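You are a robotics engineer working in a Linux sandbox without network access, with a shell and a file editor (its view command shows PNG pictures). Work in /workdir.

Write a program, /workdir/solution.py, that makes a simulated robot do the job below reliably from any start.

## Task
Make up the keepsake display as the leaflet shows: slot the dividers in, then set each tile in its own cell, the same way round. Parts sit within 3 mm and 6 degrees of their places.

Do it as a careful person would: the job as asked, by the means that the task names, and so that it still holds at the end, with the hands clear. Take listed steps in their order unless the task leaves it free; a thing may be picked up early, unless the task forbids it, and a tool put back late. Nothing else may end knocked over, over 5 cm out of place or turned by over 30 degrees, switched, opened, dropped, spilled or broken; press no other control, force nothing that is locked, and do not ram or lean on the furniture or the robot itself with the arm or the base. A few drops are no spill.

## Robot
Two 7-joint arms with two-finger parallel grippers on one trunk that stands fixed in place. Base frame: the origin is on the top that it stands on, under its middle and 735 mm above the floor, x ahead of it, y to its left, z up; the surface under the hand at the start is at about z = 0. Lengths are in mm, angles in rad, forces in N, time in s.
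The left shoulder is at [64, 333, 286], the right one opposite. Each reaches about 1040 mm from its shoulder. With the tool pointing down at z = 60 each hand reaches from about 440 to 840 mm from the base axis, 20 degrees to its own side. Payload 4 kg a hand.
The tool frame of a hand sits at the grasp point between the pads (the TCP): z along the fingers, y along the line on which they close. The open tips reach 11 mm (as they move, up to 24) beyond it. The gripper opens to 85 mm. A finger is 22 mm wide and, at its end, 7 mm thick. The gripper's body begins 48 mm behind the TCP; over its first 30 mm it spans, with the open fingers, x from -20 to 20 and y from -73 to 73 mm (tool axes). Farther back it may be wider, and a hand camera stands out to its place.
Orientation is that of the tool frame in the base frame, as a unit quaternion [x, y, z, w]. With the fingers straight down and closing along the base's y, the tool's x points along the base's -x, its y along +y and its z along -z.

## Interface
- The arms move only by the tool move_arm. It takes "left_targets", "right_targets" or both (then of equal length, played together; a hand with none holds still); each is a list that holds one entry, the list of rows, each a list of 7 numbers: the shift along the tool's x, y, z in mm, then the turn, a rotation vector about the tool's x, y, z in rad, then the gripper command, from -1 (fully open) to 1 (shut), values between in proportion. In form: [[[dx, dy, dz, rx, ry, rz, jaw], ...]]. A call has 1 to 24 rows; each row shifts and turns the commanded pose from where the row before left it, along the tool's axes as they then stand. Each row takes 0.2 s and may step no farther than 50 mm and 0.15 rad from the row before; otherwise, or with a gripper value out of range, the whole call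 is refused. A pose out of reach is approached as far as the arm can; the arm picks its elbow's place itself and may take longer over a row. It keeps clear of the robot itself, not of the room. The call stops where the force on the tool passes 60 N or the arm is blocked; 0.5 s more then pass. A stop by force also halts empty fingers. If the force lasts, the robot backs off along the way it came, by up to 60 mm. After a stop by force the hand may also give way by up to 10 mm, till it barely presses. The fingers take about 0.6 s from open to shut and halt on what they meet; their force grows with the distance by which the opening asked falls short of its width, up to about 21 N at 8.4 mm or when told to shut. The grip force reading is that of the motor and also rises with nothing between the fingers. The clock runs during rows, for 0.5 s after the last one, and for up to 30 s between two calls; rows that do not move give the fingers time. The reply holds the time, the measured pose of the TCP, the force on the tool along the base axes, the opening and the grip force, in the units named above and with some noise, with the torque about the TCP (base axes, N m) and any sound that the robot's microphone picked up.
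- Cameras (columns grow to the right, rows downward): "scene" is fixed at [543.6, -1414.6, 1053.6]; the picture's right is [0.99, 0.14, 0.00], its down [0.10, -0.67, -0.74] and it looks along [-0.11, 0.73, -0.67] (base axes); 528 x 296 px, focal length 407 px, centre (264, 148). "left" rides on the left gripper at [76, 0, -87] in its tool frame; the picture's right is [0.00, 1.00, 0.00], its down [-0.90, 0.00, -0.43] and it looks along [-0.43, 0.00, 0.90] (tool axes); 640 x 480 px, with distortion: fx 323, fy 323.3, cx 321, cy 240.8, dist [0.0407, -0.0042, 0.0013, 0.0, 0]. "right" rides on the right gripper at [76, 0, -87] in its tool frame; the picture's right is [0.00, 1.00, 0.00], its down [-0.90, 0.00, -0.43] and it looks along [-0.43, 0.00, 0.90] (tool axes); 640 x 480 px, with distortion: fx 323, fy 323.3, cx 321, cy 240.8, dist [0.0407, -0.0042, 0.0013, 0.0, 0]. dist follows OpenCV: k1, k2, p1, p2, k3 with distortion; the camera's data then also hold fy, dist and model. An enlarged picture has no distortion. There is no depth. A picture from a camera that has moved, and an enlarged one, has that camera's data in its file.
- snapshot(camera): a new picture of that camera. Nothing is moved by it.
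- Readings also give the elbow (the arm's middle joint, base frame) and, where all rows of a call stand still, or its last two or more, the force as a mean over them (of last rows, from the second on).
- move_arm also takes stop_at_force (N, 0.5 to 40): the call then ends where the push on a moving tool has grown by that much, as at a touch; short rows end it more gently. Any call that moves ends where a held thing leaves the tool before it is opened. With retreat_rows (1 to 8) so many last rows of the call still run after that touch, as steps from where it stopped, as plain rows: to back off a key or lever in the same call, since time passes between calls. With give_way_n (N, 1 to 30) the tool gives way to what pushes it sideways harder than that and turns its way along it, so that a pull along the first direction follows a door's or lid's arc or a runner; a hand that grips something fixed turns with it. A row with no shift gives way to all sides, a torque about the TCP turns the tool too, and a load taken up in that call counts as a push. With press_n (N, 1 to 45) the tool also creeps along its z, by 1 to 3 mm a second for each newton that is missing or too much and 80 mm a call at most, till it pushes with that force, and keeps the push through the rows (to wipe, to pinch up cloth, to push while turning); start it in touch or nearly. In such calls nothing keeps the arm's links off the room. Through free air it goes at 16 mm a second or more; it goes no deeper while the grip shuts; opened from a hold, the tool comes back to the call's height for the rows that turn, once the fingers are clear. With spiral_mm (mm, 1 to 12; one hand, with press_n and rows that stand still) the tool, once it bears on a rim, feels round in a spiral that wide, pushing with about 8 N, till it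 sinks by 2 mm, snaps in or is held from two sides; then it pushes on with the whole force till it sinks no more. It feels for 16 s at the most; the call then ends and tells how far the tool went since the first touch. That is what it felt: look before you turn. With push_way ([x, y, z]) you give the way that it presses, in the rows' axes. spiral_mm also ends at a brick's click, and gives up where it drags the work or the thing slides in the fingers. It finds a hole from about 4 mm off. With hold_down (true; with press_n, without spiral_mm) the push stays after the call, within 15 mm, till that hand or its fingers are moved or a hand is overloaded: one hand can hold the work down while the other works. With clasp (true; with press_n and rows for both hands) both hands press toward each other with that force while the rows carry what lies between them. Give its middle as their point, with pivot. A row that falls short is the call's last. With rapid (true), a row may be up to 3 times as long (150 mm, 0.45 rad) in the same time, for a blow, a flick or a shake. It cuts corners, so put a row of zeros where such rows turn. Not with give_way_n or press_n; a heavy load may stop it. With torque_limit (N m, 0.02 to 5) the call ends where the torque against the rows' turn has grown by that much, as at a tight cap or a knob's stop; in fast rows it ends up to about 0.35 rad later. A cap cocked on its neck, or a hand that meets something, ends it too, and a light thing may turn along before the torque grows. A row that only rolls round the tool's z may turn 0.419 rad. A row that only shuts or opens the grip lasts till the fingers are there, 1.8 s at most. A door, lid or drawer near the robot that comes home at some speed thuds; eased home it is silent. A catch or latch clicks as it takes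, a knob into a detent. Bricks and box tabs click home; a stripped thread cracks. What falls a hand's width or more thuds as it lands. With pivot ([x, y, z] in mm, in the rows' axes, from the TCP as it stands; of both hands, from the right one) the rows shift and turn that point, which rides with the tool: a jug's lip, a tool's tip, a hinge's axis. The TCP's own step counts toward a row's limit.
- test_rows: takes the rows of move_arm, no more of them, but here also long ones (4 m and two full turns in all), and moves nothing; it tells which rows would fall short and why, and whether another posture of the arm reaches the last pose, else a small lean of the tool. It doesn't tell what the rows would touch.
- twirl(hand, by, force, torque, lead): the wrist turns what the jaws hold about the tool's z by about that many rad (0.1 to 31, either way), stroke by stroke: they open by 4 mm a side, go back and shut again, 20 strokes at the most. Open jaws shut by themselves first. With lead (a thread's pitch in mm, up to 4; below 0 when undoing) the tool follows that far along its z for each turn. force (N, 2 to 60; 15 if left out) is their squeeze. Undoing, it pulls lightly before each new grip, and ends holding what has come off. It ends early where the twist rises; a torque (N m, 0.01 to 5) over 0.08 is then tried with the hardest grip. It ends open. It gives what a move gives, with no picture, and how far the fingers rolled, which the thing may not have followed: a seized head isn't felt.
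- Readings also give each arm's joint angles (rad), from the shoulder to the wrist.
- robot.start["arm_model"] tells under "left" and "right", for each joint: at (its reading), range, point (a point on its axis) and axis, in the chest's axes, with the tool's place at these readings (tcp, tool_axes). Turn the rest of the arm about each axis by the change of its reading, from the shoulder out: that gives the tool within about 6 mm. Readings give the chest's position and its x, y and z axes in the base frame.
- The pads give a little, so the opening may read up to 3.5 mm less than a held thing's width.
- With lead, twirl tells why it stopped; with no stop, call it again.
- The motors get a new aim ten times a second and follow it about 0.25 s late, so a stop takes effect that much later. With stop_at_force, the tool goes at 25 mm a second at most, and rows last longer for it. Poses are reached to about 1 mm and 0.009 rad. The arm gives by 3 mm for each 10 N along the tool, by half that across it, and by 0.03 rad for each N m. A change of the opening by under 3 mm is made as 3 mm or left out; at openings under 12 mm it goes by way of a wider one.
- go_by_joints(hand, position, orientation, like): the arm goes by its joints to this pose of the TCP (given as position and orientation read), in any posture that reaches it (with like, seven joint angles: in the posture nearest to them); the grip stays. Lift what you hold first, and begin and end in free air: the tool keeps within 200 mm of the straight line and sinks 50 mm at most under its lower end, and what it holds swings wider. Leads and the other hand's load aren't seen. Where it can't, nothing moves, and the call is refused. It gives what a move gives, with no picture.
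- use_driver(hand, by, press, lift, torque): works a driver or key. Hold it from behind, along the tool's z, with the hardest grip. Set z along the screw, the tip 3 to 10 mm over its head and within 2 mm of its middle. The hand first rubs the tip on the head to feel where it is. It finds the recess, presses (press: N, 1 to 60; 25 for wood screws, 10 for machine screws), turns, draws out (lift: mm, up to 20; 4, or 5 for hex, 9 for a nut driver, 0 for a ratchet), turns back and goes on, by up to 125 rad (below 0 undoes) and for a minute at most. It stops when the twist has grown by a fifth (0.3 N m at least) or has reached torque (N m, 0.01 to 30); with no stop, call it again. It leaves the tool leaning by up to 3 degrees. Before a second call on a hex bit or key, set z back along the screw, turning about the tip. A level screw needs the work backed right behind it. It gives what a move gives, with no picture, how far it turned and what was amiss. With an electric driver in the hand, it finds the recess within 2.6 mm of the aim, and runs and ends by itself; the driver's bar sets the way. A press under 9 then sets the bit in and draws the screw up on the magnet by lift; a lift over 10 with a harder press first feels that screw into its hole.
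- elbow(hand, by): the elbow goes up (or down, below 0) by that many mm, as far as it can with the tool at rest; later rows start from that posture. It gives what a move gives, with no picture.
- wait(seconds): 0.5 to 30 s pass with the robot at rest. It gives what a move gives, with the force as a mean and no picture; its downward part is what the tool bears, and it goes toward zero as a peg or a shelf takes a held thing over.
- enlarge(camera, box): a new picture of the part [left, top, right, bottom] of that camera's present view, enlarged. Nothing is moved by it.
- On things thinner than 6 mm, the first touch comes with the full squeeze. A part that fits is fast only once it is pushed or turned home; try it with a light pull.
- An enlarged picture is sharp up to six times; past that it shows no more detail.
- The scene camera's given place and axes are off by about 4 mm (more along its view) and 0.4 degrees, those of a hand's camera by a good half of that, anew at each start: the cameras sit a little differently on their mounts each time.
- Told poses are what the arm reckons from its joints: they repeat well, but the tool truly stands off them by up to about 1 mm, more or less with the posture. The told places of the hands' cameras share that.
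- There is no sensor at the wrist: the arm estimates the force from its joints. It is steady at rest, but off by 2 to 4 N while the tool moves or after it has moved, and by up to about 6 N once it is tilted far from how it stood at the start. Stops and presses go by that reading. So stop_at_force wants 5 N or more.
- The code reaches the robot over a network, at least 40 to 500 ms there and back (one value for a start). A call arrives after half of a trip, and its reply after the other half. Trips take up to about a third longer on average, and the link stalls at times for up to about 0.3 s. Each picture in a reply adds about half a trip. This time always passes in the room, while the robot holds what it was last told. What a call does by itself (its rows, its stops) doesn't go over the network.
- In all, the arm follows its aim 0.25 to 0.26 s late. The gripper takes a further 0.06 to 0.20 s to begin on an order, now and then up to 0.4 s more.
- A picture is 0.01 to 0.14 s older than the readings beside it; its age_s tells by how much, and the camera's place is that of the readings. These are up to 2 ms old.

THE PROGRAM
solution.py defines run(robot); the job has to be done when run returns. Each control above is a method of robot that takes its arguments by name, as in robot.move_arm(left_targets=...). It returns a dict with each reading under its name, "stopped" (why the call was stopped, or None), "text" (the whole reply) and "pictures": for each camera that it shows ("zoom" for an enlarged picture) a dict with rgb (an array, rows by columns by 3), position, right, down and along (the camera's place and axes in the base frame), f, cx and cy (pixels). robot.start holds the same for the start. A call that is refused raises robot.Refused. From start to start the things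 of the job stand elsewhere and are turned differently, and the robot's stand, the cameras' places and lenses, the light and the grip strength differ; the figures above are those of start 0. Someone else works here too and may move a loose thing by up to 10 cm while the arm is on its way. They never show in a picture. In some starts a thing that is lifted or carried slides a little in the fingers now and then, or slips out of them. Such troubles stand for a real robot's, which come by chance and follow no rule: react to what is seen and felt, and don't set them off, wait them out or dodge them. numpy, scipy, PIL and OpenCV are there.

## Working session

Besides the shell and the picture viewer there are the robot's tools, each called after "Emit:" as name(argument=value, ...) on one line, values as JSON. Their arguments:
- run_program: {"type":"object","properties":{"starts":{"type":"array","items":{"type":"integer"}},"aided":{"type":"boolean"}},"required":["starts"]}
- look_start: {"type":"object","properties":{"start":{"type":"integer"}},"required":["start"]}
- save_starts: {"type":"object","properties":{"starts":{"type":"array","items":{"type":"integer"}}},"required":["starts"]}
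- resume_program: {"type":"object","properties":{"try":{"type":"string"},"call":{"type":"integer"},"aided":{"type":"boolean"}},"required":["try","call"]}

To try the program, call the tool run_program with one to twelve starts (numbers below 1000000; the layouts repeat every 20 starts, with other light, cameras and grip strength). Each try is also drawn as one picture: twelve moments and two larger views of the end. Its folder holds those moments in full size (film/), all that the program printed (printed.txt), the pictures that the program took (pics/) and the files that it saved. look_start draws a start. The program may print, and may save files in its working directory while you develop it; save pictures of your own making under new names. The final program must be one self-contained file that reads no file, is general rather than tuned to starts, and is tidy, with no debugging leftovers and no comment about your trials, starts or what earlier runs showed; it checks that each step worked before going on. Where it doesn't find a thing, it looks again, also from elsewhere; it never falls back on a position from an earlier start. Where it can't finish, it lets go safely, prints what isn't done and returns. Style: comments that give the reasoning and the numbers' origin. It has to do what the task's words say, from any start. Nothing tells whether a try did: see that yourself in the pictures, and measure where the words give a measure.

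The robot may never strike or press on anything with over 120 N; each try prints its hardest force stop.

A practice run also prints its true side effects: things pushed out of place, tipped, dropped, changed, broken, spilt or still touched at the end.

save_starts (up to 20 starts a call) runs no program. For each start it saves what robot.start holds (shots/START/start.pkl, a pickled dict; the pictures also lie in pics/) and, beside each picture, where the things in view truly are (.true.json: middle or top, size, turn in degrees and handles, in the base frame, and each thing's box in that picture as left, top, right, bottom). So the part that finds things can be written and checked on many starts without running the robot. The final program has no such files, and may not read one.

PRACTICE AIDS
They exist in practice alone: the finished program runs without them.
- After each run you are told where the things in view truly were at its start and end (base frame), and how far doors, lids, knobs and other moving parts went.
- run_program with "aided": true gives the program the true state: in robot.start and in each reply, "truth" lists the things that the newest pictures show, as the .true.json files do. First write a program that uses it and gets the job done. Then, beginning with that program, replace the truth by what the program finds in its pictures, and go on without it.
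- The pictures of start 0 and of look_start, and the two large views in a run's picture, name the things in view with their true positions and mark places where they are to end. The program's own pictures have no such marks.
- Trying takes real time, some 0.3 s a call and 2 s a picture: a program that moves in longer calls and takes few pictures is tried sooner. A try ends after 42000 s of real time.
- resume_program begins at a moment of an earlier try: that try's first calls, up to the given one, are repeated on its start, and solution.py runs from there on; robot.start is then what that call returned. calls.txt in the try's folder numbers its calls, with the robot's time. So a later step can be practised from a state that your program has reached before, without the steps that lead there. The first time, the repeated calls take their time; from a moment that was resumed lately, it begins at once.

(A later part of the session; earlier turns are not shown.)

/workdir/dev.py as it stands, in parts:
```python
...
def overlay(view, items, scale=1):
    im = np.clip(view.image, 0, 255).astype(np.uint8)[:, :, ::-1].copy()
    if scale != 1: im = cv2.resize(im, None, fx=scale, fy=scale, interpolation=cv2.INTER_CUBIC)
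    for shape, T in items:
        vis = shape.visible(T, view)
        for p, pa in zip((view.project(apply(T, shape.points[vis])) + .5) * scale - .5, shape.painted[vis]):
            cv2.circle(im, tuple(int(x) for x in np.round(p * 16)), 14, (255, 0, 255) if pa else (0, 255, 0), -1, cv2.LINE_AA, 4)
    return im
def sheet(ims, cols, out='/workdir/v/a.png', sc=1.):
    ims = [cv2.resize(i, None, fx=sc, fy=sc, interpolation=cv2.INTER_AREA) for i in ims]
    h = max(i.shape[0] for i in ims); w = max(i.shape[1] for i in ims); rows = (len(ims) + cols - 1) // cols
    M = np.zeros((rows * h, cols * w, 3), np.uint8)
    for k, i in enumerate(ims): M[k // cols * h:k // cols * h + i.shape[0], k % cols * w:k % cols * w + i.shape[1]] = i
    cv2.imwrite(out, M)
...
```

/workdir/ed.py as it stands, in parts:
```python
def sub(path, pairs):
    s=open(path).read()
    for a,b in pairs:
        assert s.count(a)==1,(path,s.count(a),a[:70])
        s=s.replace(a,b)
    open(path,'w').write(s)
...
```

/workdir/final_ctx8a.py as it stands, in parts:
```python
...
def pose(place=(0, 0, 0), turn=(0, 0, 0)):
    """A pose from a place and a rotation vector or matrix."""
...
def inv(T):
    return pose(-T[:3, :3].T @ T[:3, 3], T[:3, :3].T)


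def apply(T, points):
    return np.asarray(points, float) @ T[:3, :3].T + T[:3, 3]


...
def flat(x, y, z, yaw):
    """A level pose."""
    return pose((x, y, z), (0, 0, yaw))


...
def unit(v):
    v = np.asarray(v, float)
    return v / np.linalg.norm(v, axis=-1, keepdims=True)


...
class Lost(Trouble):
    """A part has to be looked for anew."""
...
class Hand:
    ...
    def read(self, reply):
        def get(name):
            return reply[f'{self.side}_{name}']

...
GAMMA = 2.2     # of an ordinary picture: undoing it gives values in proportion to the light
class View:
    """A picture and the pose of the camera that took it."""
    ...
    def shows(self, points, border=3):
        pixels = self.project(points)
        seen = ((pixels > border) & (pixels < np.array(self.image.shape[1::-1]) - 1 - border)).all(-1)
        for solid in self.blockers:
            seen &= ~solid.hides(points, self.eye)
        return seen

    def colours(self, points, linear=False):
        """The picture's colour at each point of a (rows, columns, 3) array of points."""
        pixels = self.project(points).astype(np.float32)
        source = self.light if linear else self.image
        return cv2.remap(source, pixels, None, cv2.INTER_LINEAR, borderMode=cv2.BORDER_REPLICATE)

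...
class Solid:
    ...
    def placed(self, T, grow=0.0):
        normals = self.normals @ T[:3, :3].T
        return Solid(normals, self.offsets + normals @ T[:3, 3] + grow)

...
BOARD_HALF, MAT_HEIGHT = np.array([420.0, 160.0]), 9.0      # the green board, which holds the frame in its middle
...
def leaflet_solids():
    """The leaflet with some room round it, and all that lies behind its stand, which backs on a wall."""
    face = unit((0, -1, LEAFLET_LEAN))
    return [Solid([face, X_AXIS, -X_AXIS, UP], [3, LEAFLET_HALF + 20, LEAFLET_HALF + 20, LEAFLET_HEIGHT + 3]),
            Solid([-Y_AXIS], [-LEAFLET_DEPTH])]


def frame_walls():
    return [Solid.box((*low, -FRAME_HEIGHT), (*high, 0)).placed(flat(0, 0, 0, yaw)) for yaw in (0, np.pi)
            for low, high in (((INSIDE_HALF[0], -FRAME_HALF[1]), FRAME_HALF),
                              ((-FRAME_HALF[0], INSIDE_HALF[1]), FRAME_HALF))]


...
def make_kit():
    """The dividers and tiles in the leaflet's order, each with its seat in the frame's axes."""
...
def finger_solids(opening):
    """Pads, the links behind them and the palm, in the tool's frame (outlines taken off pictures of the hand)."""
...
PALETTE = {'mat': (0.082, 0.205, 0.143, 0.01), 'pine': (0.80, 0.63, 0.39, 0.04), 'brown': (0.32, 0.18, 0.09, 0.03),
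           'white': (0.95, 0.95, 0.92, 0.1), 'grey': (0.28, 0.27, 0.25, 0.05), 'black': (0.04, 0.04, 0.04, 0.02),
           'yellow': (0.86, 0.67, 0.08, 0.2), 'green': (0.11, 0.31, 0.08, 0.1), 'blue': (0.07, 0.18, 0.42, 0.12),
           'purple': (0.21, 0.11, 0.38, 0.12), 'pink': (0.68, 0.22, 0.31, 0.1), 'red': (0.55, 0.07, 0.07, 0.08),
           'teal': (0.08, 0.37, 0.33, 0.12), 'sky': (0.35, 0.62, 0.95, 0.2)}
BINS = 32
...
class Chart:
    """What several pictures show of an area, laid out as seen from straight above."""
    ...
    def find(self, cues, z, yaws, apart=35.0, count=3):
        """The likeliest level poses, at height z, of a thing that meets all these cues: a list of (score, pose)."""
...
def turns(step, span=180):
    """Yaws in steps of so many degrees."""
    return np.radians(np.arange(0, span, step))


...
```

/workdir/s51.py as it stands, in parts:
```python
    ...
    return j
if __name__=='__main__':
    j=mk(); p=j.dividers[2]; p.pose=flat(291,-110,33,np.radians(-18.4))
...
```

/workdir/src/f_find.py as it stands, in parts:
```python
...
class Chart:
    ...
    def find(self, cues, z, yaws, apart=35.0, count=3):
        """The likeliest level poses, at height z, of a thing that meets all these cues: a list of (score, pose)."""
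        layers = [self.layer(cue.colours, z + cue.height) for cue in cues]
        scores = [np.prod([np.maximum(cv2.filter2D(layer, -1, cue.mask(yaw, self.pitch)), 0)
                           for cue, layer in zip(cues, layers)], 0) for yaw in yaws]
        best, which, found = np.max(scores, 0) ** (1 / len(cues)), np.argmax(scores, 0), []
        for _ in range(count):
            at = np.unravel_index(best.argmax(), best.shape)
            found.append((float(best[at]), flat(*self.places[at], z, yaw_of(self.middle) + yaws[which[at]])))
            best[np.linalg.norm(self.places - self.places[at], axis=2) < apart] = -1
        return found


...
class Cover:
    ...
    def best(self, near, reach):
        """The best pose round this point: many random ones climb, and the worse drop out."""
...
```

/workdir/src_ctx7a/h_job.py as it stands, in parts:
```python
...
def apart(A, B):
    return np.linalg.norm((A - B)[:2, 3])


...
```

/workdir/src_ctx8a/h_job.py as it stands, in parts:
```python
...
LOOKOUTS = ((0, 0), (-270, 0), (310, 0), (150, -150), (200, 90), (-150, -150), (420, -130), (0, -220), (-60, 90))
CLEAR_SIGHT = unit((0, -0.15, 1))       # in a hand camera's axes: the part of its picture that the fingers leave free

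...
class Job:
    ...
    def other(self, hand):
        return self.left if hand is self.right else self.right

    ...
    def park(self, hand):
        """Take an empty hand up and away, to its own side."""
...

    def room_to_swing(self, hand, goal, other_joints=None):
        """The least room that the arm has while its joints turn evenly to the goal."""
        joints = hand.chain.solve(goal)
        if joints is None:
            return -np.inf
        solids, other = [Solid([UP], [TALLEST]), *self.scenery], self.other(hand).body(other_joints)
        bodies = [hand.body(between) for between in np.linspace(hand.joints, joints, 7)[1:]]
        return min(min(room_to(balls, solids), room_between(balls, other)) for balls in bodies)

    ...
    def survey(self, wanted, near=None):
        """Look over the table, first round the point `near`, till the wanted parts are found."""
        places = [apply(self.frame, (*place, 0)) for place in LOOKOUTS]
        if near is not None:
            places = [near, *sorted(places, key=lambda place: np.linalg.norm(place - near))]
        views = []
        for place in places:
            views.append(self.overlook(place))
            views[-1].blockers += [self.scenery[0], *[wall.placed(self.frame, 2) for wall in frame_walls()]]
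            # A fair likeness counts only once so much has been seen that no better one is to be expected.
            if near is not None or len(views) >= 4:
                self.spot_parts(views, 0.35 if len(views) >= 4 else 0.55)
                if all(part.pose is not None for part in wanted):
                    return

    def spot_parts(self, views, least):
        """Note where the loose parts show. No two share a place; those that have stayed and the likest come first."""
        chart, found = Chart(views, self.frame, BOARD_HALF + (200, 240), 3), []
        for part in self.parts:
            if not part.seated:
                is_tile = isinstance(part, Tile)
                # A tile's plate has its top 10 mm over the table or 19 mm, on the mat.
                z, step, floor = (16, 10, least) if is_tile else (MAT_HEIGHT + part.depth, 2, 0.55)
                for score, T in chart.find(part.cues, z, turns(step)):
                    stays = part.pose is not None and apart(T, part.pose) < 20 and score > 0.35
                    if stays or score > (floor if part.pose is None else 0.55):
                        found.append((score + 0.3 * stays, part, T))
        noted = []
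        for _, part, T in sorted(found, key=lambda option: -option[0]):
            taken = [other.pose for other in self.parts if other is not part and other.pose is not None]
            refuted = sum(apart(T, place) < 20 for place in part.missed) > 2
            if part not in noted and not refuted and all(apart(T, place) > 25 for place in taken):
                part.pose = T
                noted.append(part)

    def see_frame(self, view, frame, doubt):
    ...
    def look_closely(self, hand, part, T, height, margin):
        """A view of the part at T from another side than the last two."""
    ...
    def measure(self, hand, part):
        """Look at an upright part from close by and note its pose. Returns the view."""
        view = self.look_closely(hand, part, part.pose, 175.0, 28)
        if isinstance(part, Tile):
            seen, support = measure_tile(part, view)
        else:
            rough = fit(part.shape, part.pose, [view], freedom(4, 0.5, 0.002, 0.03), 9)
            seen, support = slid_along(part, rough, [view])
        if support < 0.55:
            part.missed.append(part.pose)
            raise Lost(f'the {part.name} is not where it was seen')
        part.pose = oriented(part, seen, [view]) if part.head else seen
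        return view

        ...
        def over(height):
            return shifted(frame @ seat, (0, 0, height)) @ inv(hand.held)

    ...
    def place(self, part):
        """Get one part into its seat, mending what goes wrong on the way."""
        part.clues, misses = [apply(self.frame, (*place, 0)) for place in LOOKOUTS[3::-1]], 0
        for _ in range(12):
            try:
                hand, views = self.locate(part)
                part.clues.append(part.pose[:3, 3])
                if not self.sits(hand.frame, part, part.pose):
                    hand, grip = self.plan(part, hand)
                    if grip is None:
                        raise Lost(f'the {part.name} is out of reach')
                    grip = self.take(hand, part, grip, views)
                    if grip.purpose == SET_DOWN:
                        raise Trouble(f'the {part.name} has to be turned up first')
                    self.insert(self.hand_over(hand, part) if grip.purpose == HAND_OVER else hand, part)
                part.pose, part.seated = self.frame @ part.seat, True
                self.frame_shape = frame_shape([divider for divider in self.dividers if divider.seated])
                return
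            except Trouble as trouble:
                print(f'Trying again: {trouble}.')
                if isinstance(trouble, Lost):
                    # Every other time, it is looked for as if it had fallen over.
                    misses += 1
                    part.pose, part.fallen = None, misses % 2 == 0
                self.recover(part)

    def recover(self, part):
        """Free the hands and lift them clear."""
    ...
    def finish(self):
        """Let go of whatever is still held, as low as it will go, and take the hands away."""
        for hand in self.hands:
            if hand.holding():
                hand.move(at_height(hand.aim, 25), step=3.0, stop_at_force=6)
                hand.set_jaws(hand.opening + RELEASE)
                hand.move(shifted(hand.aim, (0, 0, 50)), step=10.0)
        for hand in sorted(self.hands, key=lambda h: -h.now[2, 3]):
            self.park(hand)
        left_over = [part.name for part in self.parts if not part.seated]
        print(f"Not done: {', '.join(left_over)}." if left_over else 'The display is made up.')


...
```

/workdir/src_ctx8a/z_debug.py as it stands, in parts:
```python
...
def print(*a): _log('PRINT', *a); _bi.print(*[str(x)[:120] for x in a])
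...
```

View /workdir/runs/029_start218/film.png

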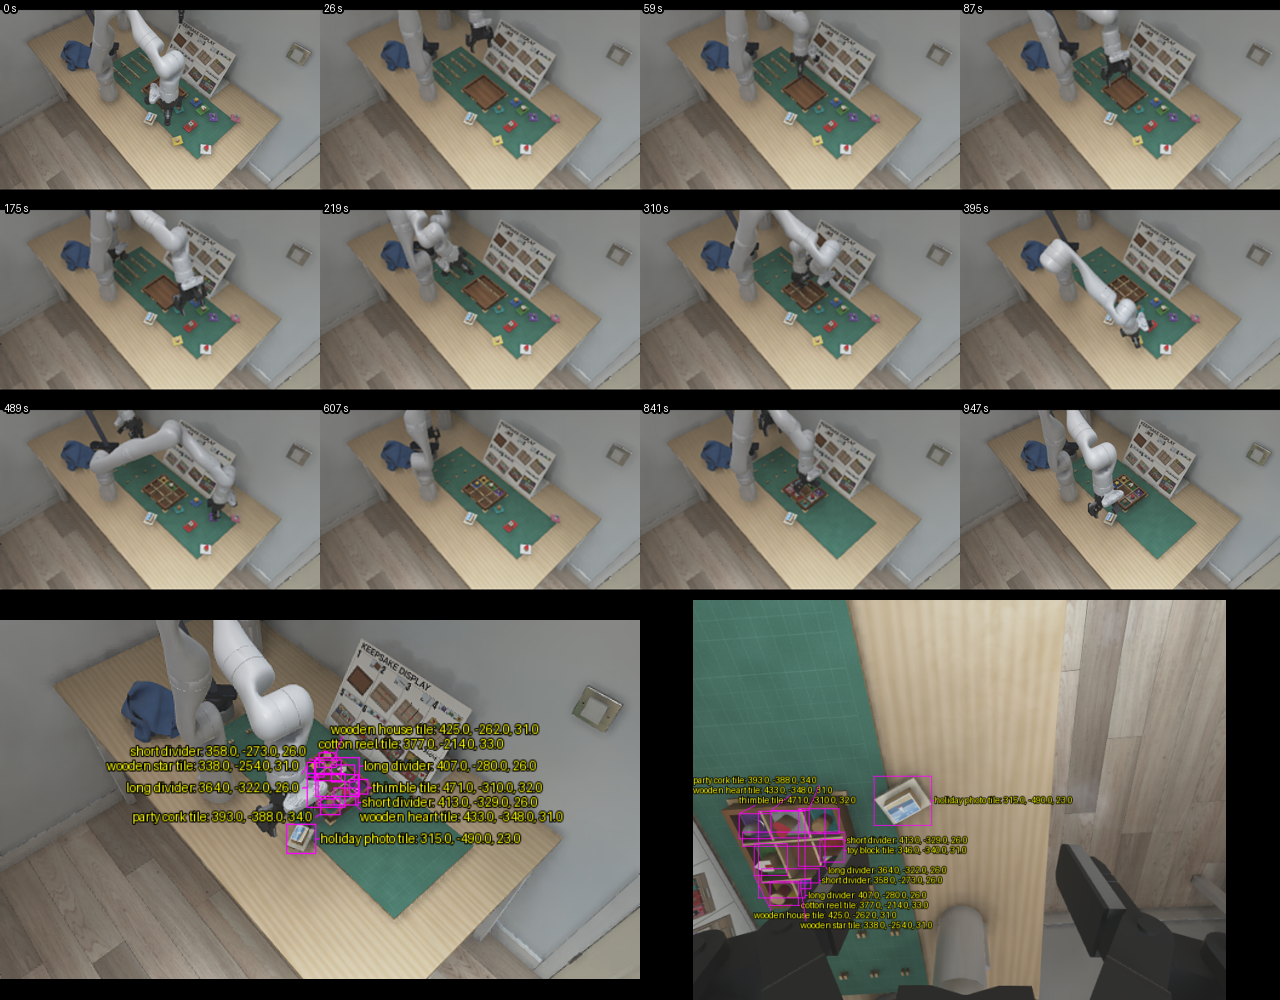

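```bash
cd /workdir && ls runs/029_start218/pics | grep png | head -22 | tr '\n' ' '; cat > s56.py <<'E'
from dev import *
from PIL import Image
cam=pose((76,0,-87),Rotation.from_matrix(np.array([[0,1,0],[-.9,0,-.43],[-.43,0,.9]]).T).as_matrix())
def survey_views(run):
    fs=sorted(glob.glob(f'/workdir/runs/{run}/pics/*.png'),key=lambda f:int(f.split('/')[-1].split('_')[0]))
    kinds=[f.split('_')[-1][:-4] for f in fs]
    i=kinds.index('zoom')
    while kinds[i]=='zoom': i+=1
    vs=[];bal=None
    while kinds[i]!='zoom':
        j=json.load(open(fs[i][:-3]+'json')); j['rgb']=np.array(Image.open(fs[i]).convert('RGB')); v=View(j,balance=bal); bal=v.balance
        v.blockers=[s.placed(v.told@inv(cam),1.2) for s in finger_solids(85)]; vs.append(v); i+=1
    return vs
frame=flat(385,-301,38,-np.pi/4)
if __name__=='__main__':
    vs=survey_views(sys.argv[1]); d,t=make_kit()
    for v in vs: v.blockers+=[w.placed(frame,2) for w in frame_walls()]+[leaflet_solids()[0].placed(frame@pose((0,200,-38)))]
    ch=Chart(vs,frame,BOARD_HALF+(200,240),3)
    for p in t:
        print(p.name,*['%.2f %s |'%(s,T[:2,3].round()) for s,T in ch.find(p.cues,16,turns(10))])
    sheet([overlay(v,[(t[4].shape,T) for s,T in ch.find(t[4].cues,16,turns(10))]) for v in vs],2)
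E
python3 s56.py 029_start218
```

```text
000_left.png 000_right.png 000_scene.png 009_scene.png 010_left.png 011_right.png 013_right.png 019_zoom.png 022_zoom.png 024_zoom.png 030_zoom.png 033_zoom.png 035_zoom.png 041_right.png 046_right.png 051_right.png 056_right.png 059_right.png 062_right.png 065_right.png 068_zoom.png 070_zoom.png cotton reel 0.47 [ 461. -621.] | 0.21 [ 447. -589.] | 0.20 [ 489. -644.] |
house 0.59 [ 608. -415.] | 0.16 [ 799. -635.] | 0.16 [ 198. -519.] |
thimble 0.71 [ 663. -462.] | 0.14 [ 665. -425.] | 0.08 [ 631. -447.] |
star 0.77 [ 572. -362.] | 0.02 [-234. -120.] | 0.01 [-268. -107.] |
photo 0.31 [ 307. -491.] | 0.08 [ 618. -247.] | 0.08 [-247.  -99.] |
heart 0.37 [ 614. -659.] | 0.20 [ 519. -542.] | 0.16 [ 546. -510.] |
rose 0.62 [ 788. -459.] | 0.24 [ 595. -661.] | 0.23 [ 631. -667.] |
toy block 0.39 [ 536. -525.] | 0.22 [ 640. -676.] | 0.21 [ 603. -682.] |
cork 0.68 [ 472. -419.] | 0.28 [ 277. -491.] | 0.17 [ 298. -521.] |
```

View /workdir/v/a.png

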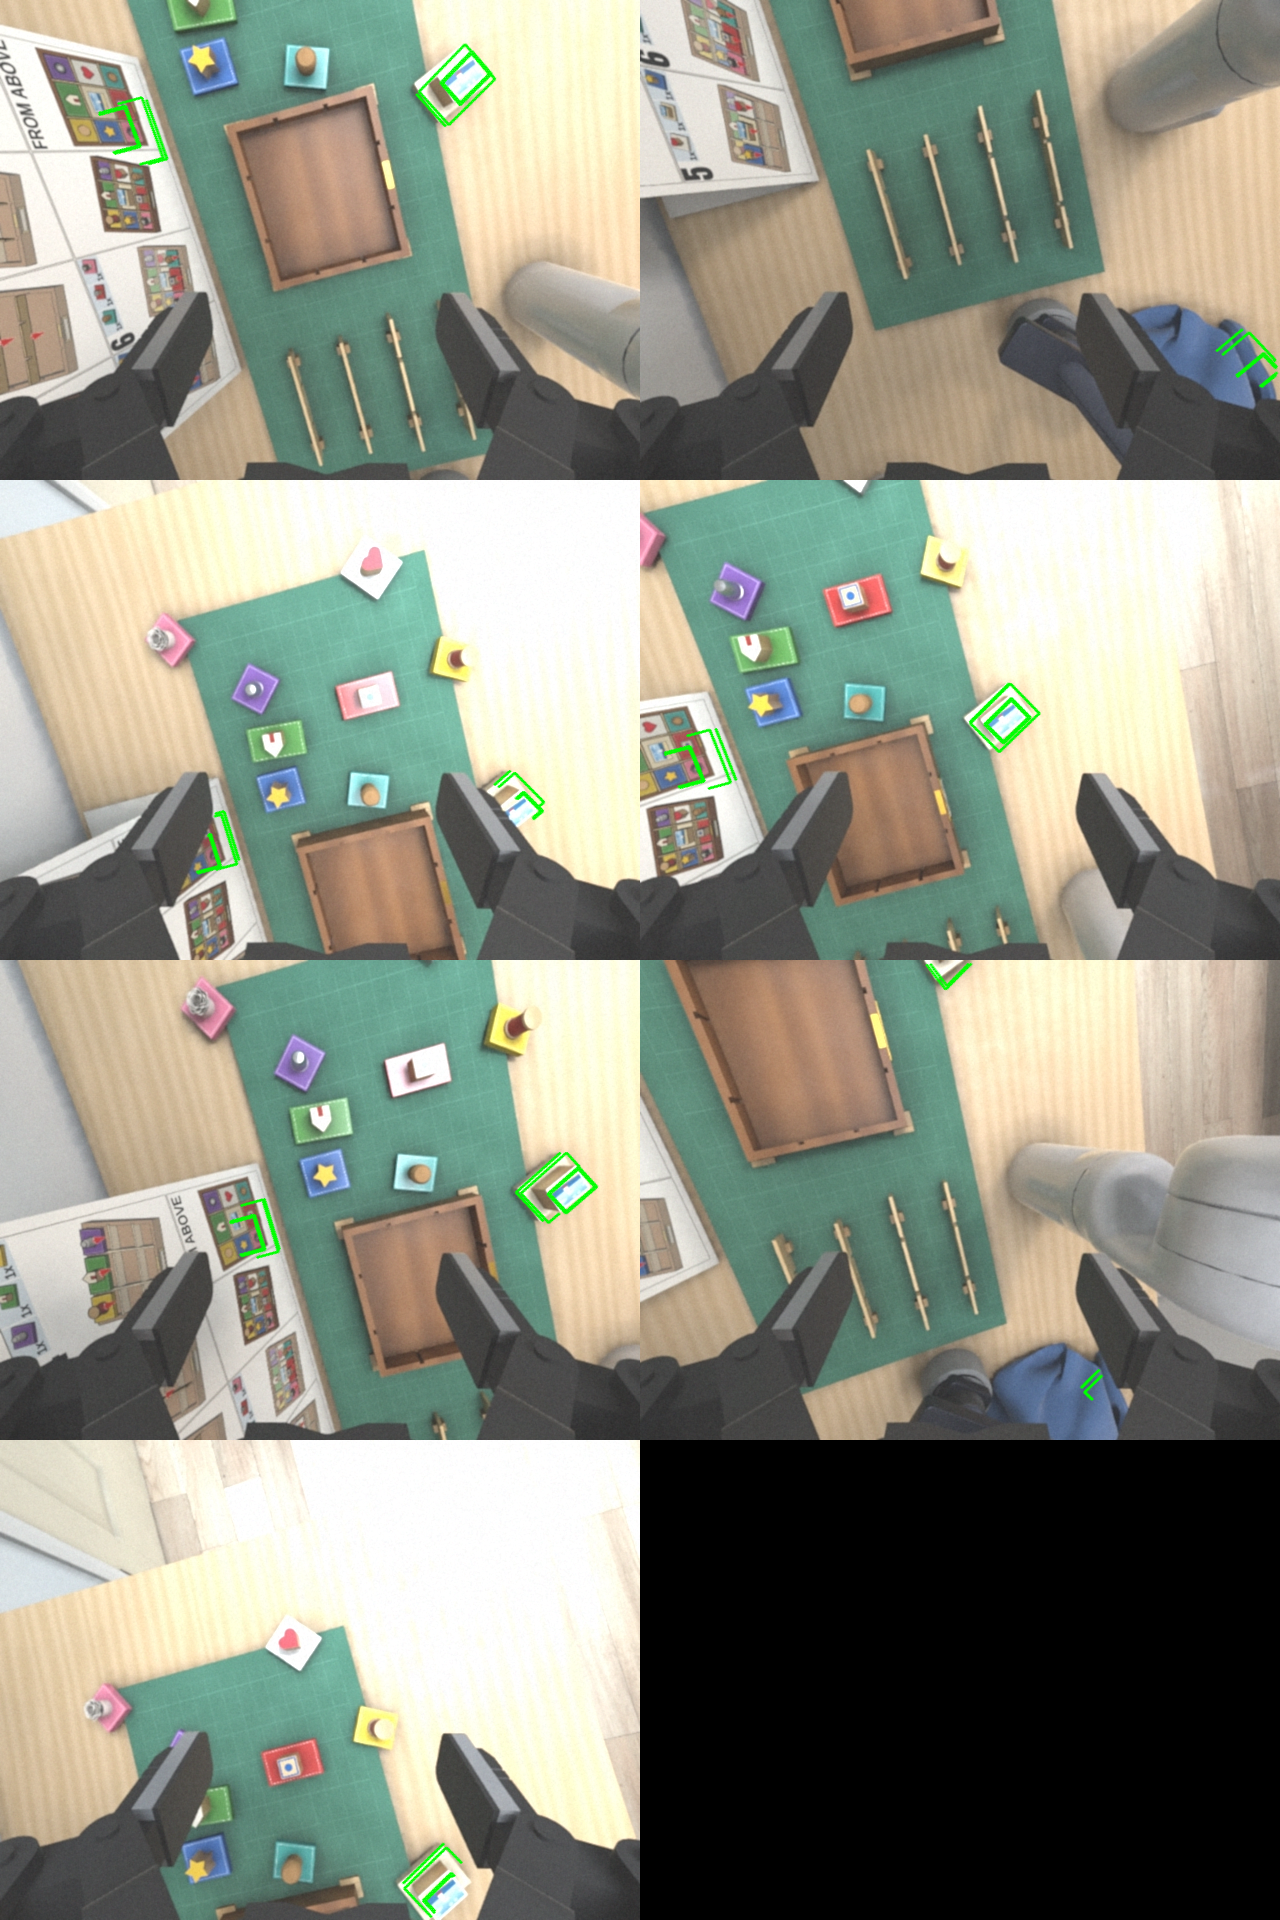

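```bash
cd /workdir && cat > s57.py <<'E'
from s56 import *
vs=survey_views(sys.argv[1]); d,t=make_kit()
for v in vs: v.blockers+=[w.placed(frame,2) for w in frame_walls()]+[leaflet_solids()[0].placed(frame@pose((0,200,-38)))]
for n in range(4,len(vs)+1):
    ch=Chart(vs[:n],frame,BOARD_HALF+(200,240),3)
    for p in t[4:6]:
        print(n,p.name,*['%.2f %s |'%(s,T[:2,3].round()) for s,T in ch.find(p.cues,16,turns(10))])
print([ (255*v.balance).round(2) for v in vs])
E
python3 s57.py 029_start218; nproc; ls runs | wc -l; ls runs | sed 's/_start.*//' | uniq -c | tail -12
```

```text
4 photo 0.38 [-150. -107.] | 0.33 [ -88. -109.] | 0.31 [ 307. -491.] |
4 heart 0.17 [ 485. -126.] | 0.14 [ 523. -542.] | 0.14 [ 561. -194.] |
5 photo 0.38 [-150. -107.] | 0.33 [ -88. -109.] | 0.31 [ 307. -491.] |
5 heart 0.18 [ 519. -542.] | 0.16 [ 546. -510.] | 0.14 [ 483. -124.] |
6 photo 0.31 [ 307. -491.] | 0.08 [ 618. -247.] | 0.08 [-247.  -99.] |
6 heart 0.18 [ 519. -542.] | 0.16 [ 546. -510.] | 0.15 [ 483. -124.] |
7 photo 0.31 [ 307. -491.] | 0.08 [ 618. -247.] | 0.08 [-247.  -99.] |
7 heart 0.37 [ 614. -659.] | 0.20 [ 519. -542.] | 0.16 [ 546. -510.] |
[array([0.69, 0.78, 0.72]), array([0.92, 1.08, 0.99]), array([0.49, 0.51, 0.46]), array([0.57, 0.59, 0.53]), array([0.64, 0.67, 0.61]), array([0.77, 0.87, 0.82]), array([0.62, 0.63, 0.58])]
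2
141
      4 018
      6 019
      4 020
      6 021
      4 022
      6 023
     12 024
     12 025
      6 026
     10 027
      1 028
     10 029
```

```bash
cd /workdir && ls shots | wc -l; ls shots/3 shots/3/pics; python3 -c "
import json;j=json.load(open('shots/3/pics/000_scene.true.json'));print(type(j), (j if isinstance(j,list) else list(j.items()))[:1])" | cut -c1-600; grep -n "CHANCES\|colour_bin" src/*.py
```

```text
20
shots/3:
pics
start.pkl

shots/3/pics:
000_left.json
000_left.png
000_left.true.json
000_right.json
000_right.png
000_right.true.json
000_scene.json
000_scene.png
000_scene.true.json
<class 'dict'> [('time_s', 0.0)]
src/f_find.py:14:def colour_bin(light):
src/f_find.py:27:        hits = np.bincount(colour_bin((shade * colour + shine) * cast), None, BINS ** 3)
src/f_find.py:33:CHANCES = colour_table()
src/f_find.py:60:            self.layers[z] = [(colour_bin(view.colours(points, True) * view.balance),
src/f_find.py:62:        table = sum(CHANCES[colour] for colour in colours.split() if colour != 'thin')
src/f_find.py:159:            bins = colour_bin(view.light * view.balance)
src/f_find.py:164:            body, top = [sum(cv2.morphologyEx(CHANCES[name][bins], cv2.MORPH_TOPHAT, broad) * worth.get(name, 1)
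```

```bash
cd /workdir && cat > s58.py <<'E'
from s56 import *
import dev, functools, os
names={'cotton reel':'cotton reel tile','house':'wooden house tile','thimble':'thimble tile','star':'wooden star tile','photo':'holiday photo tile','heart':'wooden heart tile','rose':'paper rose tile','toy block':'toy block tile','cork':'party cork tile'}
def truth(n):
    out={}
    for f in glob.glob(f'shots/{n%20}/pics/*.true.json'):
        j=json.load(open(f))
        for k,v in j.items():
            if isinstance(v,list):
                for e in v:
                    if isinstance(e,dict) and 'name' in e: out[e['name']]=np.array([x for kk,x in e.items() if kk.startswith('middle')][0][:2]) if any(kk.startswith('middle') for kk in e) else None
    return out
def steps(light): return (BINS * np.clip(light / 2, 0, 0.999) ** (1 / GAMMA)).astype(int)
ST=(BINS*BINS,BINS,1)
@functools.cache
def table(ceil):
    random, count, counts = np.random.default_rng(0), 40000, []
    for name, (*colour, glare) in PALETTE.items():
        shade = random.lognormal(-0.05, 0.32, (count, 1))
        shine = glare * random.exponential(1, (count, 1)) ** 2 / 2
        cast = random.lognormal(0, 0.06, (count, 3))
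        hits = np.bincount(np.minimum(steps((shade * colour + shine) * cast),ceil)@ST, None, BINS ** 3)
        common = 4 if name in ('mat', 'pine') else 1
        counts.append(common / count * gaussian_filter(hits.reshape(BINS, BINS, BINS).astype(float), 0.6).ravel())
    return dict(zip(PALETTE, (counts / (np.sum(counts, 0) + 5e-5)).astype(np.float32)))
class C2(Chart):
    def layer(self, colours, z):
        z = round(z / 4) * 4
        if z not in self.layers:
            points = np.dstack([self.places, np.full(self.places.shape[:2], z)])
            self.layers[z] = []
            for view in self.views:
                c=tuple(steps(235*view.balance))
                self.layers[z].append((table(c),np.minimum(steps(view.colours(points, True) * view.balance),c)@ST, view.shows(points) * unit(view.eye - points)[..., 2] ** 4))
        seen = sum(w for *_, w in self.layers[z]) + 0.01
        return (sum(sum(t[c] for c in colours.split())[b] * w for t,b,w in self.layers[z]) / seen).astype(np.float32)
d,t=make_kit(); res={}
runs=[r for r in sorted(os.listdir('runs')) if r[:3] in ('023','024','025','027','029')][int(sys.argv[1])::2]
for r in runs:
    n=int(r.split('start')[1]); tr=truth(n)
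    try: vs=survey_views(r)
    except Exception as e: print(r,'skip'); continue
    if len(vs)<4: continue
    lf=tr.get('keepsake display leaflet',np.array([575,-111]))
    for v in vs: v.blockers+=[w.placed(frame,2) for w in frame_walls()]+[leaflet_solids()[0].placed(flat(*lf,0,-np.pi/4)@pose((0,-90,0)))]
    out=[]
    for C in (Chart,C2):
        ch=C(vs,frame,BOARD_HALF+(200,240),3); row=[]
        for p in t:
            f=ch.find(p.cues,16,turns(10),count=5); x=tr[names[p.name]]
            row.append((max([s for s,T in f if np.linalg.norm(T[:2,3]-x)<22],default=0),max([s for s,T in f if np.linalg.norm(T[:2,3]-x)>60 and T[0,3]>0],default=0),max([s for s,T in f if T[0,3]<=0],default=0)))
        out.append(row)
    res[r]=(np.array(out),len(vs),float(np.min([255*v.balance[1] for v in vs])))
pickle.dump(res,open(f'/tmp/b{sys.argv[1]}.pkl','wb'))
E
(python3 s58.py 0 & python3 s58.py 1; wait) 2>&1 | tail; cat > s59.py <<'E'
import pickle,numpy as np
np.set_printoptions(precision=2,suppress=True,linewidth=170)
R={**pickle.load(open('/tmp/b0.pkl','rb')),**pickle.load(open('/tmp/b1.pkl','rb'))}
A=np.array([v[0] for v in R.values()]); print(A.shape)
for k in range(A.shape[1]):
    print('variant',k); print(' true min ',A[:,k,:,0].min(0)); print(' true 10% ',np.percentile(A[:,k,:,0],10,axis=0)); print(' true med ',np.median(A[:,k,:,0],0)); print(' false max',A[:,k,:,1].max(0)); print(' behind   ',A[:,k,:,2].max(0)); print(' margin   ',(A[:,k,:,0]-A[:,k,:,1]).min(0))
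for r,v in sorted(R.items(),key=lambda x:x[1][2])[:6]: print(r,v[1],'%.2f'%v[2],v[0][0,:,0],v[0][1,:,0])
print([ (r,np.flatnonzero(v[0][0,:,0]<.35)) for r,v in R.items() if (v[0][0,:,0]<.35).any()])
E
python3 s59.py
```

```text
Traceback (most recent call last):
  File "/workdir/s58.py", line 45, in <module>
    for v in vs: v.blockers+=[w.placed(frame,2) for w in frame_walls()]+[leaflet_solids()[0].placed(flat(*lf,0,-np.pi/4)@pose((0,-90,0)))]
                                                                                                    ~~~~^^^^^^^^^^^^^^^^
TypeError: Value after * must be an iterable, not NoneType
Traceback (most recent call last):
  File "/workdir/s58.py", line 45, in <module>
    for v in vs: v.blockers+=[w.placed(frame,2) for w in frame_walls()]+[leaflet_solids()[0].placed(flat(*lf,0,-np.pi/4)@pose((0,-90,0)))]
                                                                                                    ~~~~^^^^^^^^^^^^^^^^
TypeError: Value after * must be an iterable, not NoneTypeTraceback (most recent call last):
  File "/workdir/s59.py", line 3, in <module>
    R={**pickle.load(open('/tmp/b0.pkl','rb')),**pickle.load(open('/tmp/b1.pkl','rb'))}
                     ~~~~^^^^^^^^^^^^^^^^^^^^
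FileNotFoundError: [Errno 2] No such file or directory: '/tmp/b0.pkl'
```

```bash
cd /workdir && head -c 500 shots/3/pics/000_scene.true.json | tr -d ' \n'
```

```text
{"time_s":0.0,"things":[{"name":"longdivider","centre":[110.0,-187.0,21.0],"size":[192.0,4.0,24.0],"yaw":-45.0,"tilt":0,"foot_top_z":[9.0,33.0],"box":[174,112,203,143]},{"name":"longdivider","centre":[159.0,-138.0,21.0],"size":[192.0,4.0,24.0],"yaw":-45.0,"tilt":0,"foot_top_z":[9.0,33.0],"box":[192,106,222,136]},{"name":"shortdivider","centre":[209.0,-88.0,21.0],"size":[162.0,4.0,24.0],"yaw":-45.0,"tilt":0,"foot_top_z":[9.0,33.0],
```

```bash
cd /workdir && python3 - <<'E'
import re
s=open('s58.py').read()
s=re.sub(r"out\[e\['name'\]\]=.*", "out[e['name']]=np.array(e['centre'][:2])", s)
open('s58.py','w').write(s)
E
(python3 s58.py 0 & python3 s58.py 1; wait) 2>&1 | tail; python3 s59.py
```

```text
023_start157 skip
(49, 2, 9, 3)
variant 0
 true min  [0.47 0.58 0.6  0.68 0.31 0.37 0.58 0.39 0.62]
 true 10%  [0.55 0.6  0.66 0.7  0.45 0.61 0.62 0.53 0.65]
 true med  [0.66 0.74 0.71 0.74 0.6  0.66 0.66 0.59 0.7 ]
 false max [0.17 0.21 0.17 0.15 0.22 0.21 0.34 0.39 0.28]
 behind    [0.   0.12 0.07 0.03 0.39 0.   0.   0.   0.1 ]
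 margin    [0.47 0.36 0.49 0.62 0.26 0.16 0.28 0.07 0.41]
variant 1
 true min  [0.48 0.58 0.6  0.68 0.4  0.3  0.58 0.44 0.6 ]
 true 10%  [0.56 0.63 0.66 0.7  0.49 0.58 0.62 0.53 0.64]
 true med  [0.66 0.74 0.71 0.74 0.6  0.65 0.66 0.59 0.7 ]
 false max [0.19 0.21 0.17 0.18 0.24 0.21 0.34 0.39 0.19]
 behind    [0.   0.12 0.07 0.03 0.39 0.   0.   0.   0.1 ]
 margin    [0.41 0.36 0.48 0.51 0.21 0.14 0.28 0.07 0.47]
029_start218 7 0.51 [0.47 0.59 0.71 0.77 0.31 0.37 0.62 0.39 0.68] [0.57 0.68 0.65 0.8  0.45 0.3  0.58 0.53 0.6 ]
025_start175 4 0.92 [0.52 0.74 0.72 0.75 0.53 0.68 0.62 0.64 0.71] [0.55 0.72 0.72 0.75 0.55 0.63 0.62 0.64 0.71]
027_start206 4 0.95 [0.63 0.58 0.72 0.74 0.42 0.54 0.68 0.59 0.69] [0.63 0.58 0.7  0.74 0.49 0.51 0.68 0.59 0.69]
023_start149 4 1.16 [0.7  0.79 0.68 0.69 0.4  0.69 0.69 0.62 0.66] [0.7  0.79 0.68 0.69 0.4  0.69 0.69 0.62 0.66]
023_start140 4 1.23 [0.66 0.7  0.72 0.8  0.59 0.65 0.69 0.51 0.73] [0.66 0.7  0.71 0.8  0.58 0.56 0.69 0.51 0.73]
024_start163 4 1.23 [0.62 0.79 0.72 0.7  0.54 0.69 0.67 0.6  0.64] [0.62 0.79 0.71 0.7  0.61 0.58 0.67 0.6  0.64]
[('029_start218', array([4]))]
```

```bash
cd /workdir && python3 - <<'E'
exec(open('ed.py').read())
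sub('src/h_job.py',[
("""            # A fair likeness counts only once so much has been seen that no better one is to be expected.
            if near is not None or len(views) >= 4:
                self.spot_parts(views, 0.35 if len(views) >= 4 else 0.55)
""","""            # A tile scores about 0.65, but half of that where the light washes it out. So a poorer likeness
            # counts too, once so much has been seen that no better one is to be expected.
            if near is not None or len(views) >= 4:
                for part in wanted:
                    part.pose = None
                self.spot_parts(views, GOOD if len(views) < 4 else FAIR if len(views) < len(places) else POOR)
"""),
("""                z, step, floor = (16, 10, least) if is_tile else (MAT_HEIGHT + part.depth, 2, 0.55)
                for score, T in chart.find(part.cues, z, turns(step)):
                    stays = part.pose is not None and apart(T, part.pose) < 20 and score > 0.35
                    if stays or score > (floor if part.pose is None else 0.55):
                        found.append((score + 0.3 * stays, part, T))
        noted = []
        for _, part, T in sorted(found, key=lambda option: -option[0]):
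            taken = [other.pose for other in self.parts if other is not part and other.pose is not None]
            refuted = sum(apart(T, place) < 20 for place in part.missed) > 2
            if part not in noted and not refuted and all(apart(T, place) > 25 for place in taken):
                part.pose = T
                noted.append(part)
""","""                z, step, floor = (16, 10, least) if is_tile else (MAT_HEIGHT + part.depth, 2, GOOD)
                for score, T in chart.find(part.cues, z, turns(step)):
                    stays = part.pose is not None and apart(T, part.pose) < 20 and score > FAIR
                    if stays or score > (floor if part.pose is None else GOOD):
                        found.append((score + 0.3 * stays, part, T))
        noted = []
        for score, part, T in sorted(found, key=lambda option: -option[0]):
            # A fair likeness is worth close looks from three sides, a poor one from one.
            refuted = sum(apart(T, place) < 20 for place in part.missed) >= (3 if score > FAIR else 1)
            if part not in noted and not refuted and not self.taken(T, part):
                part.pose = T
                noted.append(part)

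    def taken(self, T, but):
        \"\"\"Whether another part is known to be there, to within half a tile.\"\"\"
        return any(part is not but and part.pose is not None and apart(T, part.pose) < 25 for part in self.parts)
"""),
("""        view = self.look_closely(hand, part, part.pose, 175.0, 28)
        if isinstance(part, Tile):
""","""        part.missed.append(part.pose)       # till it has shown there
        view = self.look_closely(hand, part, part.pose, 175.0, 28)
        if isinstance(part, Tile):
"""),
("""        if support < 0.55:
            part.missed.append(part.pose)
            raise Lost(f'the {part.name} is not where it was seen')
""","""        # Several tiles have plates of one size, so the edges of a neighbour may fit just as well.
        if support < 0.55 or isinstance(part, Tile) and self.taken(seen, part):
            raise Lost(f'the {part.name} is not where it was seen')
        part.missed.pop()
"""),
("""        part.clues, misses = [apply(self.frame, (*place, 0)) for place in LOOKOUTS[3::-1]], 0
""","""        part.clues = [apply(self.frame, (*place, 0)) for place in LOOKOUTS[3::-1]]
        misses, before = 0, None
"""),
("""                if isinstance(trouble, Lost):
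                    # Every other time, it is looked for as if it had fallen over.
                    misses += 1
                    part.pose, part.fallen = None, misses % 2 == 0
                self.recover(part)
""","""                # After the same trouble twice running, neither the part's place nor the arms' postures are trusted.
                stuck, before = str(trouble) == before, str(trouble)
                if stuck or isinstance(trouble, Lost):
                    # Every other time, it is looked for as if it had fallen over.
                    misses += 1
                    part.pose, part.fallen = None, misses % 2 == 0
                self.recover(part)
                if stuck:
                    self.park_both()
"""),
("""        for hand in sorted(self.hands, key=lambda h: -h.now[2, 3]):
            self.park(hand)
        left_over""","""        self.park_both()
        left_over"""),
("""    def room_to_swing(self, hand, goal""","""    def park_both(self):
        \"\"\"The higher hand goes first, as it may stand over the other.\"\"\"
        for hand in sorted(self.hands, key=lambda hand: -hand.now[2, 3]):
            self.park(hand)

    def room_to_swing(self, hand, goal"""),
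("""CLEAR_SIGHT = unit""","""GOOD, FAIR, POOR = 0.55, 0.35, 0.2      # scores of a part's colours in wide views; the bare table reaches about 0.15
CLEAR_SIGHT = unit"""),
])
sub('src/f_find.py',[
("""        best, which, found = np.max(scores, 0) ** (1 / len(cues)), np.argmax(scores, 0), []
""","""        best, which, found = np.max(scores, 0) ** (1 / len(cues)), np.argmax(scores, 0), []
        best[self.places[..., 0] < 0] = 0       # what lies behind the robot is no part of the job, whatever its colour
"""),
])
E
./build.sh && python3 lint.py && ./build.sh dev
```

```text
2093 solution.py
unused ['run', '_']
undefined set()
long []
2197 solution.py
```

Emit:
save_starts(starts=[218,220,221,222,223,224,225,226,227,228,229,230,231,232,233,234,235,236,237,238])

```text
shots/218: start.pkl, pics/000_scene.true.json, pics/000_right.true.json, pics/000_left.true.json
shots/220: start.pkl, pics/000_scene.true.json, pics/000_right.true.json, pics/000_left.true.json
shots/221: start.pkl, pics/000_scene.true.json, pics/000_right.true.json, pics/000_left.true.json
shots/222: start.pkl, pics/000_scene.true.json, pics/000_right.true.json, pics/000_left.true.json
shots/223: start.pkl, pics/000_scene.true.json, pics/000_right.true.json, pics/000_left.true.json
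shots/224: start.pkl, pics/000_scene.true.json, pics/000_right.true.json, pics/000_left.true.json
shots/225: start.pkl, pics/000_scene.true.json, pics/000_right.true.json, pics/000_left.true.json
shots/226: start.pkl, pics/000_scene.true.json, pics/000_right.true.json, pics/000_left.true.json
shots/227: start.pkl, pics/000_scene.true.json, pics/000_right.true.json, pics/000_left.true.json
shots/228: start.pkl, pics/000_scene.true.json, pics/000_right.true.json, pics/000_left.true.json
shots/229: start.pkl, pics/000_scene.true.json, pics/000_right.true.json, pics/000_left.true.json
shots/230: start.pkl, pics/000_scene.true.json, pics/000_right.true.json, pics/000_left.true.json
shots/231: start.pkl, pics/000_scene.true.json, pics/000_right.true.json, pics/000_left.true.json
shots/232: start.pkl, pics/000_scene.true.json, pics/000_right.true.json, pics/000_left.true.json
shots/233: start.pkl, pics/000_scene.true.json, pics/000_right.true.json, pics/000_left.true.json
shots/234: start.pkl, pics/000_scene.true.json, pics/000_right.true.json, pics/000_left.true.json
shots/235: start.pkl, pics/000_scene.true.json, pics/000_right.true.json, pics/000_left.true.json
shots/236: start.pkl, pics/000_scene.true.json, pics/000_right.true.json, pics/000_left.true.json
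shots/237: start.pkl, pics/000_scene.true.json, pics/000_right.true.json, pics/000_left.true.json
shots/238: start.pkl, pics/000_scene.true.json, pics/000_right.true.json, pics/000_left.true.json
```

Emit:
save_starts(starts=[240,241,242,243,244,245,246,247,248,249,250,251,252,253,254,255,256,257,258,259])

```text
shots/240: start.pkl, pics/000_scene.true.json, pics/000_right.true.json, pics/000_left.true.json
shots/241: start.pkl, pics/000_scene.true.json, pics/000_right.true.json, pics/000_left.true.json
shots/242: start.pkl, pics/000_scene.true.json, pics/000_right.true.json, pics/000_left.true.json
shots/243: start.pkl, pics/000_scene.true.json, pics/000_right.true.json, pics/000_left.true.json
shots/244: start.pkl, pics/000_scene.true.json, pics/000_right.true.json, pics/000_left.true.json
shots/245: start.pkl, pics/000_scene.true.json, pics/000_right.true.json, pics/000_left.true.json
shots/246: start.pkl, pics/000_scene.true.json, pics/000_right.true.json, pics/000_left.true.json
shots/247: start.pkl, pics/000_scene.true.json, pics/000_right.true.json, pics/000_left.true.json
shots/248: start.pkl, pics/000_scene.true.json, pics/000_right.true.json, pics/000_left.true.json
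shots/249: start.pkl, pics/000_scene.true.json, pics/000_right.true.json, pics/000_left.true.json
shots/250: start.pkl, pics/000_scene.true.json, pics/000_right.true.json, pics/000_left.true.json
shots/251: start.pkl, pics/000_scene.true.json, pics/000_right.true.json, pics/000_left.true.json
shots/252: start.pkl, pics/000_scene.true.json, pics/000_right.true.json, pics/000_left.true.json
shots/253: start.pkl, pics/000_scene.true.json, pics/000_right.true.json, pics/000_left.true.json
shots/254: start.pkl, pics/000_scene.true.json, pics/000_right.true.json, pics/000_left.true.json
shots/255: start.pkl, pics/000_scene.true.json, pics/000_right.true.json, pics/000_left.true.json
shots/256: start.pkl, pics/000_scene.true.json, pics/000_right.true.json, pics/000_left.true.json
shots/257: start.pkl, pics/000_scene.true.json, pics/000_right.true.json, pics/000_left.true.json
shots/258: start.pkl, pics/000_scene.true.json, pics/000_right.true.json, pics/000_left.true.json
shots/259: start.pkl, pics/000_scene.true.json, pics/000_right.true.json, pics/000_left.true.json
```

Emit:
save_starts(starts=[260,261,262,263,264,265,266,267,268,269,270,271,272,273,274,275,276,277,278,279])

```text
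shots/260: start.pkl, pics/000_scene.true.json, pics/000_right.true.json, pics/000_left.true.json
shots/261: start.pkl, pics/000_scene.true.json, pics/000_right.true.json, pics/000_left.true.json
shots/262: start.pkl, pics/000_scene.true.json, pics/000_right.true.json, pics/000_left.true.json
shots/263: start.pkl, pics/000_scene.true.json, pics/000_right.true.json, pics/000_left.true.json
shots/264: start.pkl, pics/000_scene.true.json, pics/000_right.true.json, pics/000_left.true.json
shots/265: start.pkl, pics/000_scene.true.json, pics/000_right.true.json, pics/000_left.true.json
shots/266: start.pkl, pics/000_scene.true.json, pics/000_right.true.json, pics/000_left.true.json
shots/267: start.pkl, pics/000_scene.true.json, pics/000_right.true.json, pics/000_left.true.json
shots/268: start.pkl, pics/000_scene.true.json, pics/000_right.true.json, pics/000_left.true.json
shots/269: start.pkl, pics/000_scene.true.json, pics/000_right.true.json, pics/000_left.true.json
shots/270: start.pkl, pics/000_scene.true.json, pics/000_right.true.json, pics/000_left.true.json
shots/271: start.pkl, pics/000_scene.true.json, pics/000_right.true.json, pics/000_left.true.json
shots/272: start.pkl, pics/000_scene.true.json, pics/000_right.true.json, pics/000_left.true.json
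shots/273: start.pkl, pics/000_scene.true.json, pics/000_right.true.json, pics/000_left.true.json
shots/274: start.pkl, pics/000_scene.true.json, pics/000_right.true.json, pics/000_left.true.json
shots/275: start.pkl, pics/000_scene.true.json, pics/000_right.true.json, pics/000_left.true.json
shots/276: start.pkl, pics/000_scene.true.json, pics/000_right.true.json, pics/000_left.true.json
shots/277: start.pkl, pics/000_scene.true.json, pics/000_right.true.json, pics/000_left.true.json
shots/278: start.pkl, pics/000_scene.true.json, pics/000_right.true.json, pics/000_left.true.json
shots/279: start.pkl, pics/000_scene.true.json, pics/000_right.true.json, pics/000_left.true.json
```

Emit:
save_starts(starts=[280,281,282,283,284,285,286,287,288,289,290,291,292,293,294,295,296,297,298,299])

```text
shots/280: start.pkl, pics/000_scene.true.json, pics/000_right.true.json, pics/000_left.true.json
shots/281: start.pkl, pics/000_scene.true.json, pics/000_right.true.json, pics/000_left.true.json
shots/282: start.pkl, pics/000_scene.true.json, pics/000_right.true.json, pics/000_left.true.json
shots/283: start.pkl, pics/000_scene.true.json, pics/000_right.true.json, pics/000_left.true.json
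shots/284: start.pkl, pics/000_scene.true.json, pics/000_right.true.json, pics/000_left.true.json
shots/285: start.pkl, pics/000_scene.true.json, pics/000_right.true.json, pics/000_left.true.json
shots/286: start.pkl, pics/000_scene.true.json, pics/000_right.true.json, pics/000_left.true.json
shots/287: start.pkl, pics/000_scene.true.json, pics/000_right.true.json, pics/000_left.true.json
shots/288: start.pkl, pics/000_scene.true.json, pics/000_right.true.json, pics/000_left.true.json
shots/289: start.pkl, pics/000_scene.true.json, pics/000_right.true.json, pics/000_left.true.json
shots/290: start.pkl, pics/000_scene.true.json, pics/000_right.true.json, pics/000_left.true.json
shots/291: start.pkl, pics/000_scene.true.json, pics/000_right.true.json, pics/000_left.true.json
shots/292: start.pkl, pics/000_scene.true.json, pics/000_right.true.json, pics/000_left.true.json
shots/293: start.pkl, pics/000_scene.true.json, pics/000_right.true.json, pics/000_left.true.json
shots/294: start.pkl, pics/000_scene.true.json, pics/000_right.true.json, pics/000_left.true.json
shots/295: start.pkl, pics/000_scene.true.json, pics/000_right.true.json, pics/000_left.true.json
shots/296: start.pkl, pics/000_scene.true.json, pics/000_right.true.json, pics/000_left.true.json
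shots/297: start.pkl, pics/000_scene.true.json, pics/000_right.true.json, pics/000_left.true.json
shots/298: start.pkl, pics/000_scene.true.json, pics/000_right.true.json, pics/000_left.true.json
shots/299: start.pkl, pics/000_scene.true.json, pics/000_right.true.json, pics/000_left.true.json
```

Emit:
save_starts(starts=[300,301,302,303,304,305,306,307,308,309,310,311,312,313,314,315,316,317,318,319])

```text
shots/300: start.pkl, pics/000_scene.true.json, pics/000_right.true.json, pics/000_left.true.json
shots/301: start.pkl, pics/000_scene.true.json, pics/000_right.true.json, pics/000_left.true.json
shots/302: start.pkl, pics/000_scene.true.json, pics/000_right.true.json, pics/000_left.true.json
shots/303: start.pkl, pics/000_scene.true.json, pics/000_right.true.json, pics/000_left.true.json
shots/304: start.pkl, pics/000_scene.true.json, pics/000_right.true.json, pics/000_left.true.json
shots/305: start.pkl, pics/000_scene.true.json, pics/000_right.true.json, pics/000_left.true.json
shots/306: start.pkl, pics/000_scene.true.json, pics/000_right.true.json, pics/000_left.true.json
shots/307: start.pkl, pics/000_scene.true.json, pics/000_right.true.json, pics/000_left.true.json
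shots/308: start.pkl, pics/000_scene.true.json, pics/000_right.true.json, pics/000_left.true.json
shots/309: start.pkl, pics/000_scene.true.json, pics/000_right.true.json, pics/000_left.true.json
shots/310: start.pkl, pics/000_scene.true.json, pics/000_right.true.json, pics/000_left.true.json
shots/311: start.pkl, pics/000_scene.true.json, pics/000_right.true.json, pics/000_left.true.json
shots/312: start.pkl, pics/000_scene.true.json, pics/000_right.true.json, pics/000_left.true.json
shots/313: start.pkl, pics/000_scene.true.json, pics/000_right.true.json, pics/000_left.true.json
shots/314: start.pkl, pics/000_scene.true.json, pics/000_right.true.json, pics/000_left.true.json
shots/315: start.pkl, pics/000_scene.true.json, pics/000_right.true.json, pics/000_left.true.json
shots/316: start.pkl, pics/000_scene.true.json, pics/000_right.true.json, pics/000_left.true.json
shots/317: start.pkl, pics/000_scene.true.json, pics/000_right.true.json, pics/000_left.true.json
shots/318: start.pkl, pics/000_scene.true.json, pics/000_right.true.json, pics/000_left.true.json
shots/319: start.pkl, pics/000_scene.true.json, pics/000_right.true.json, pics/000_left.true.json
```

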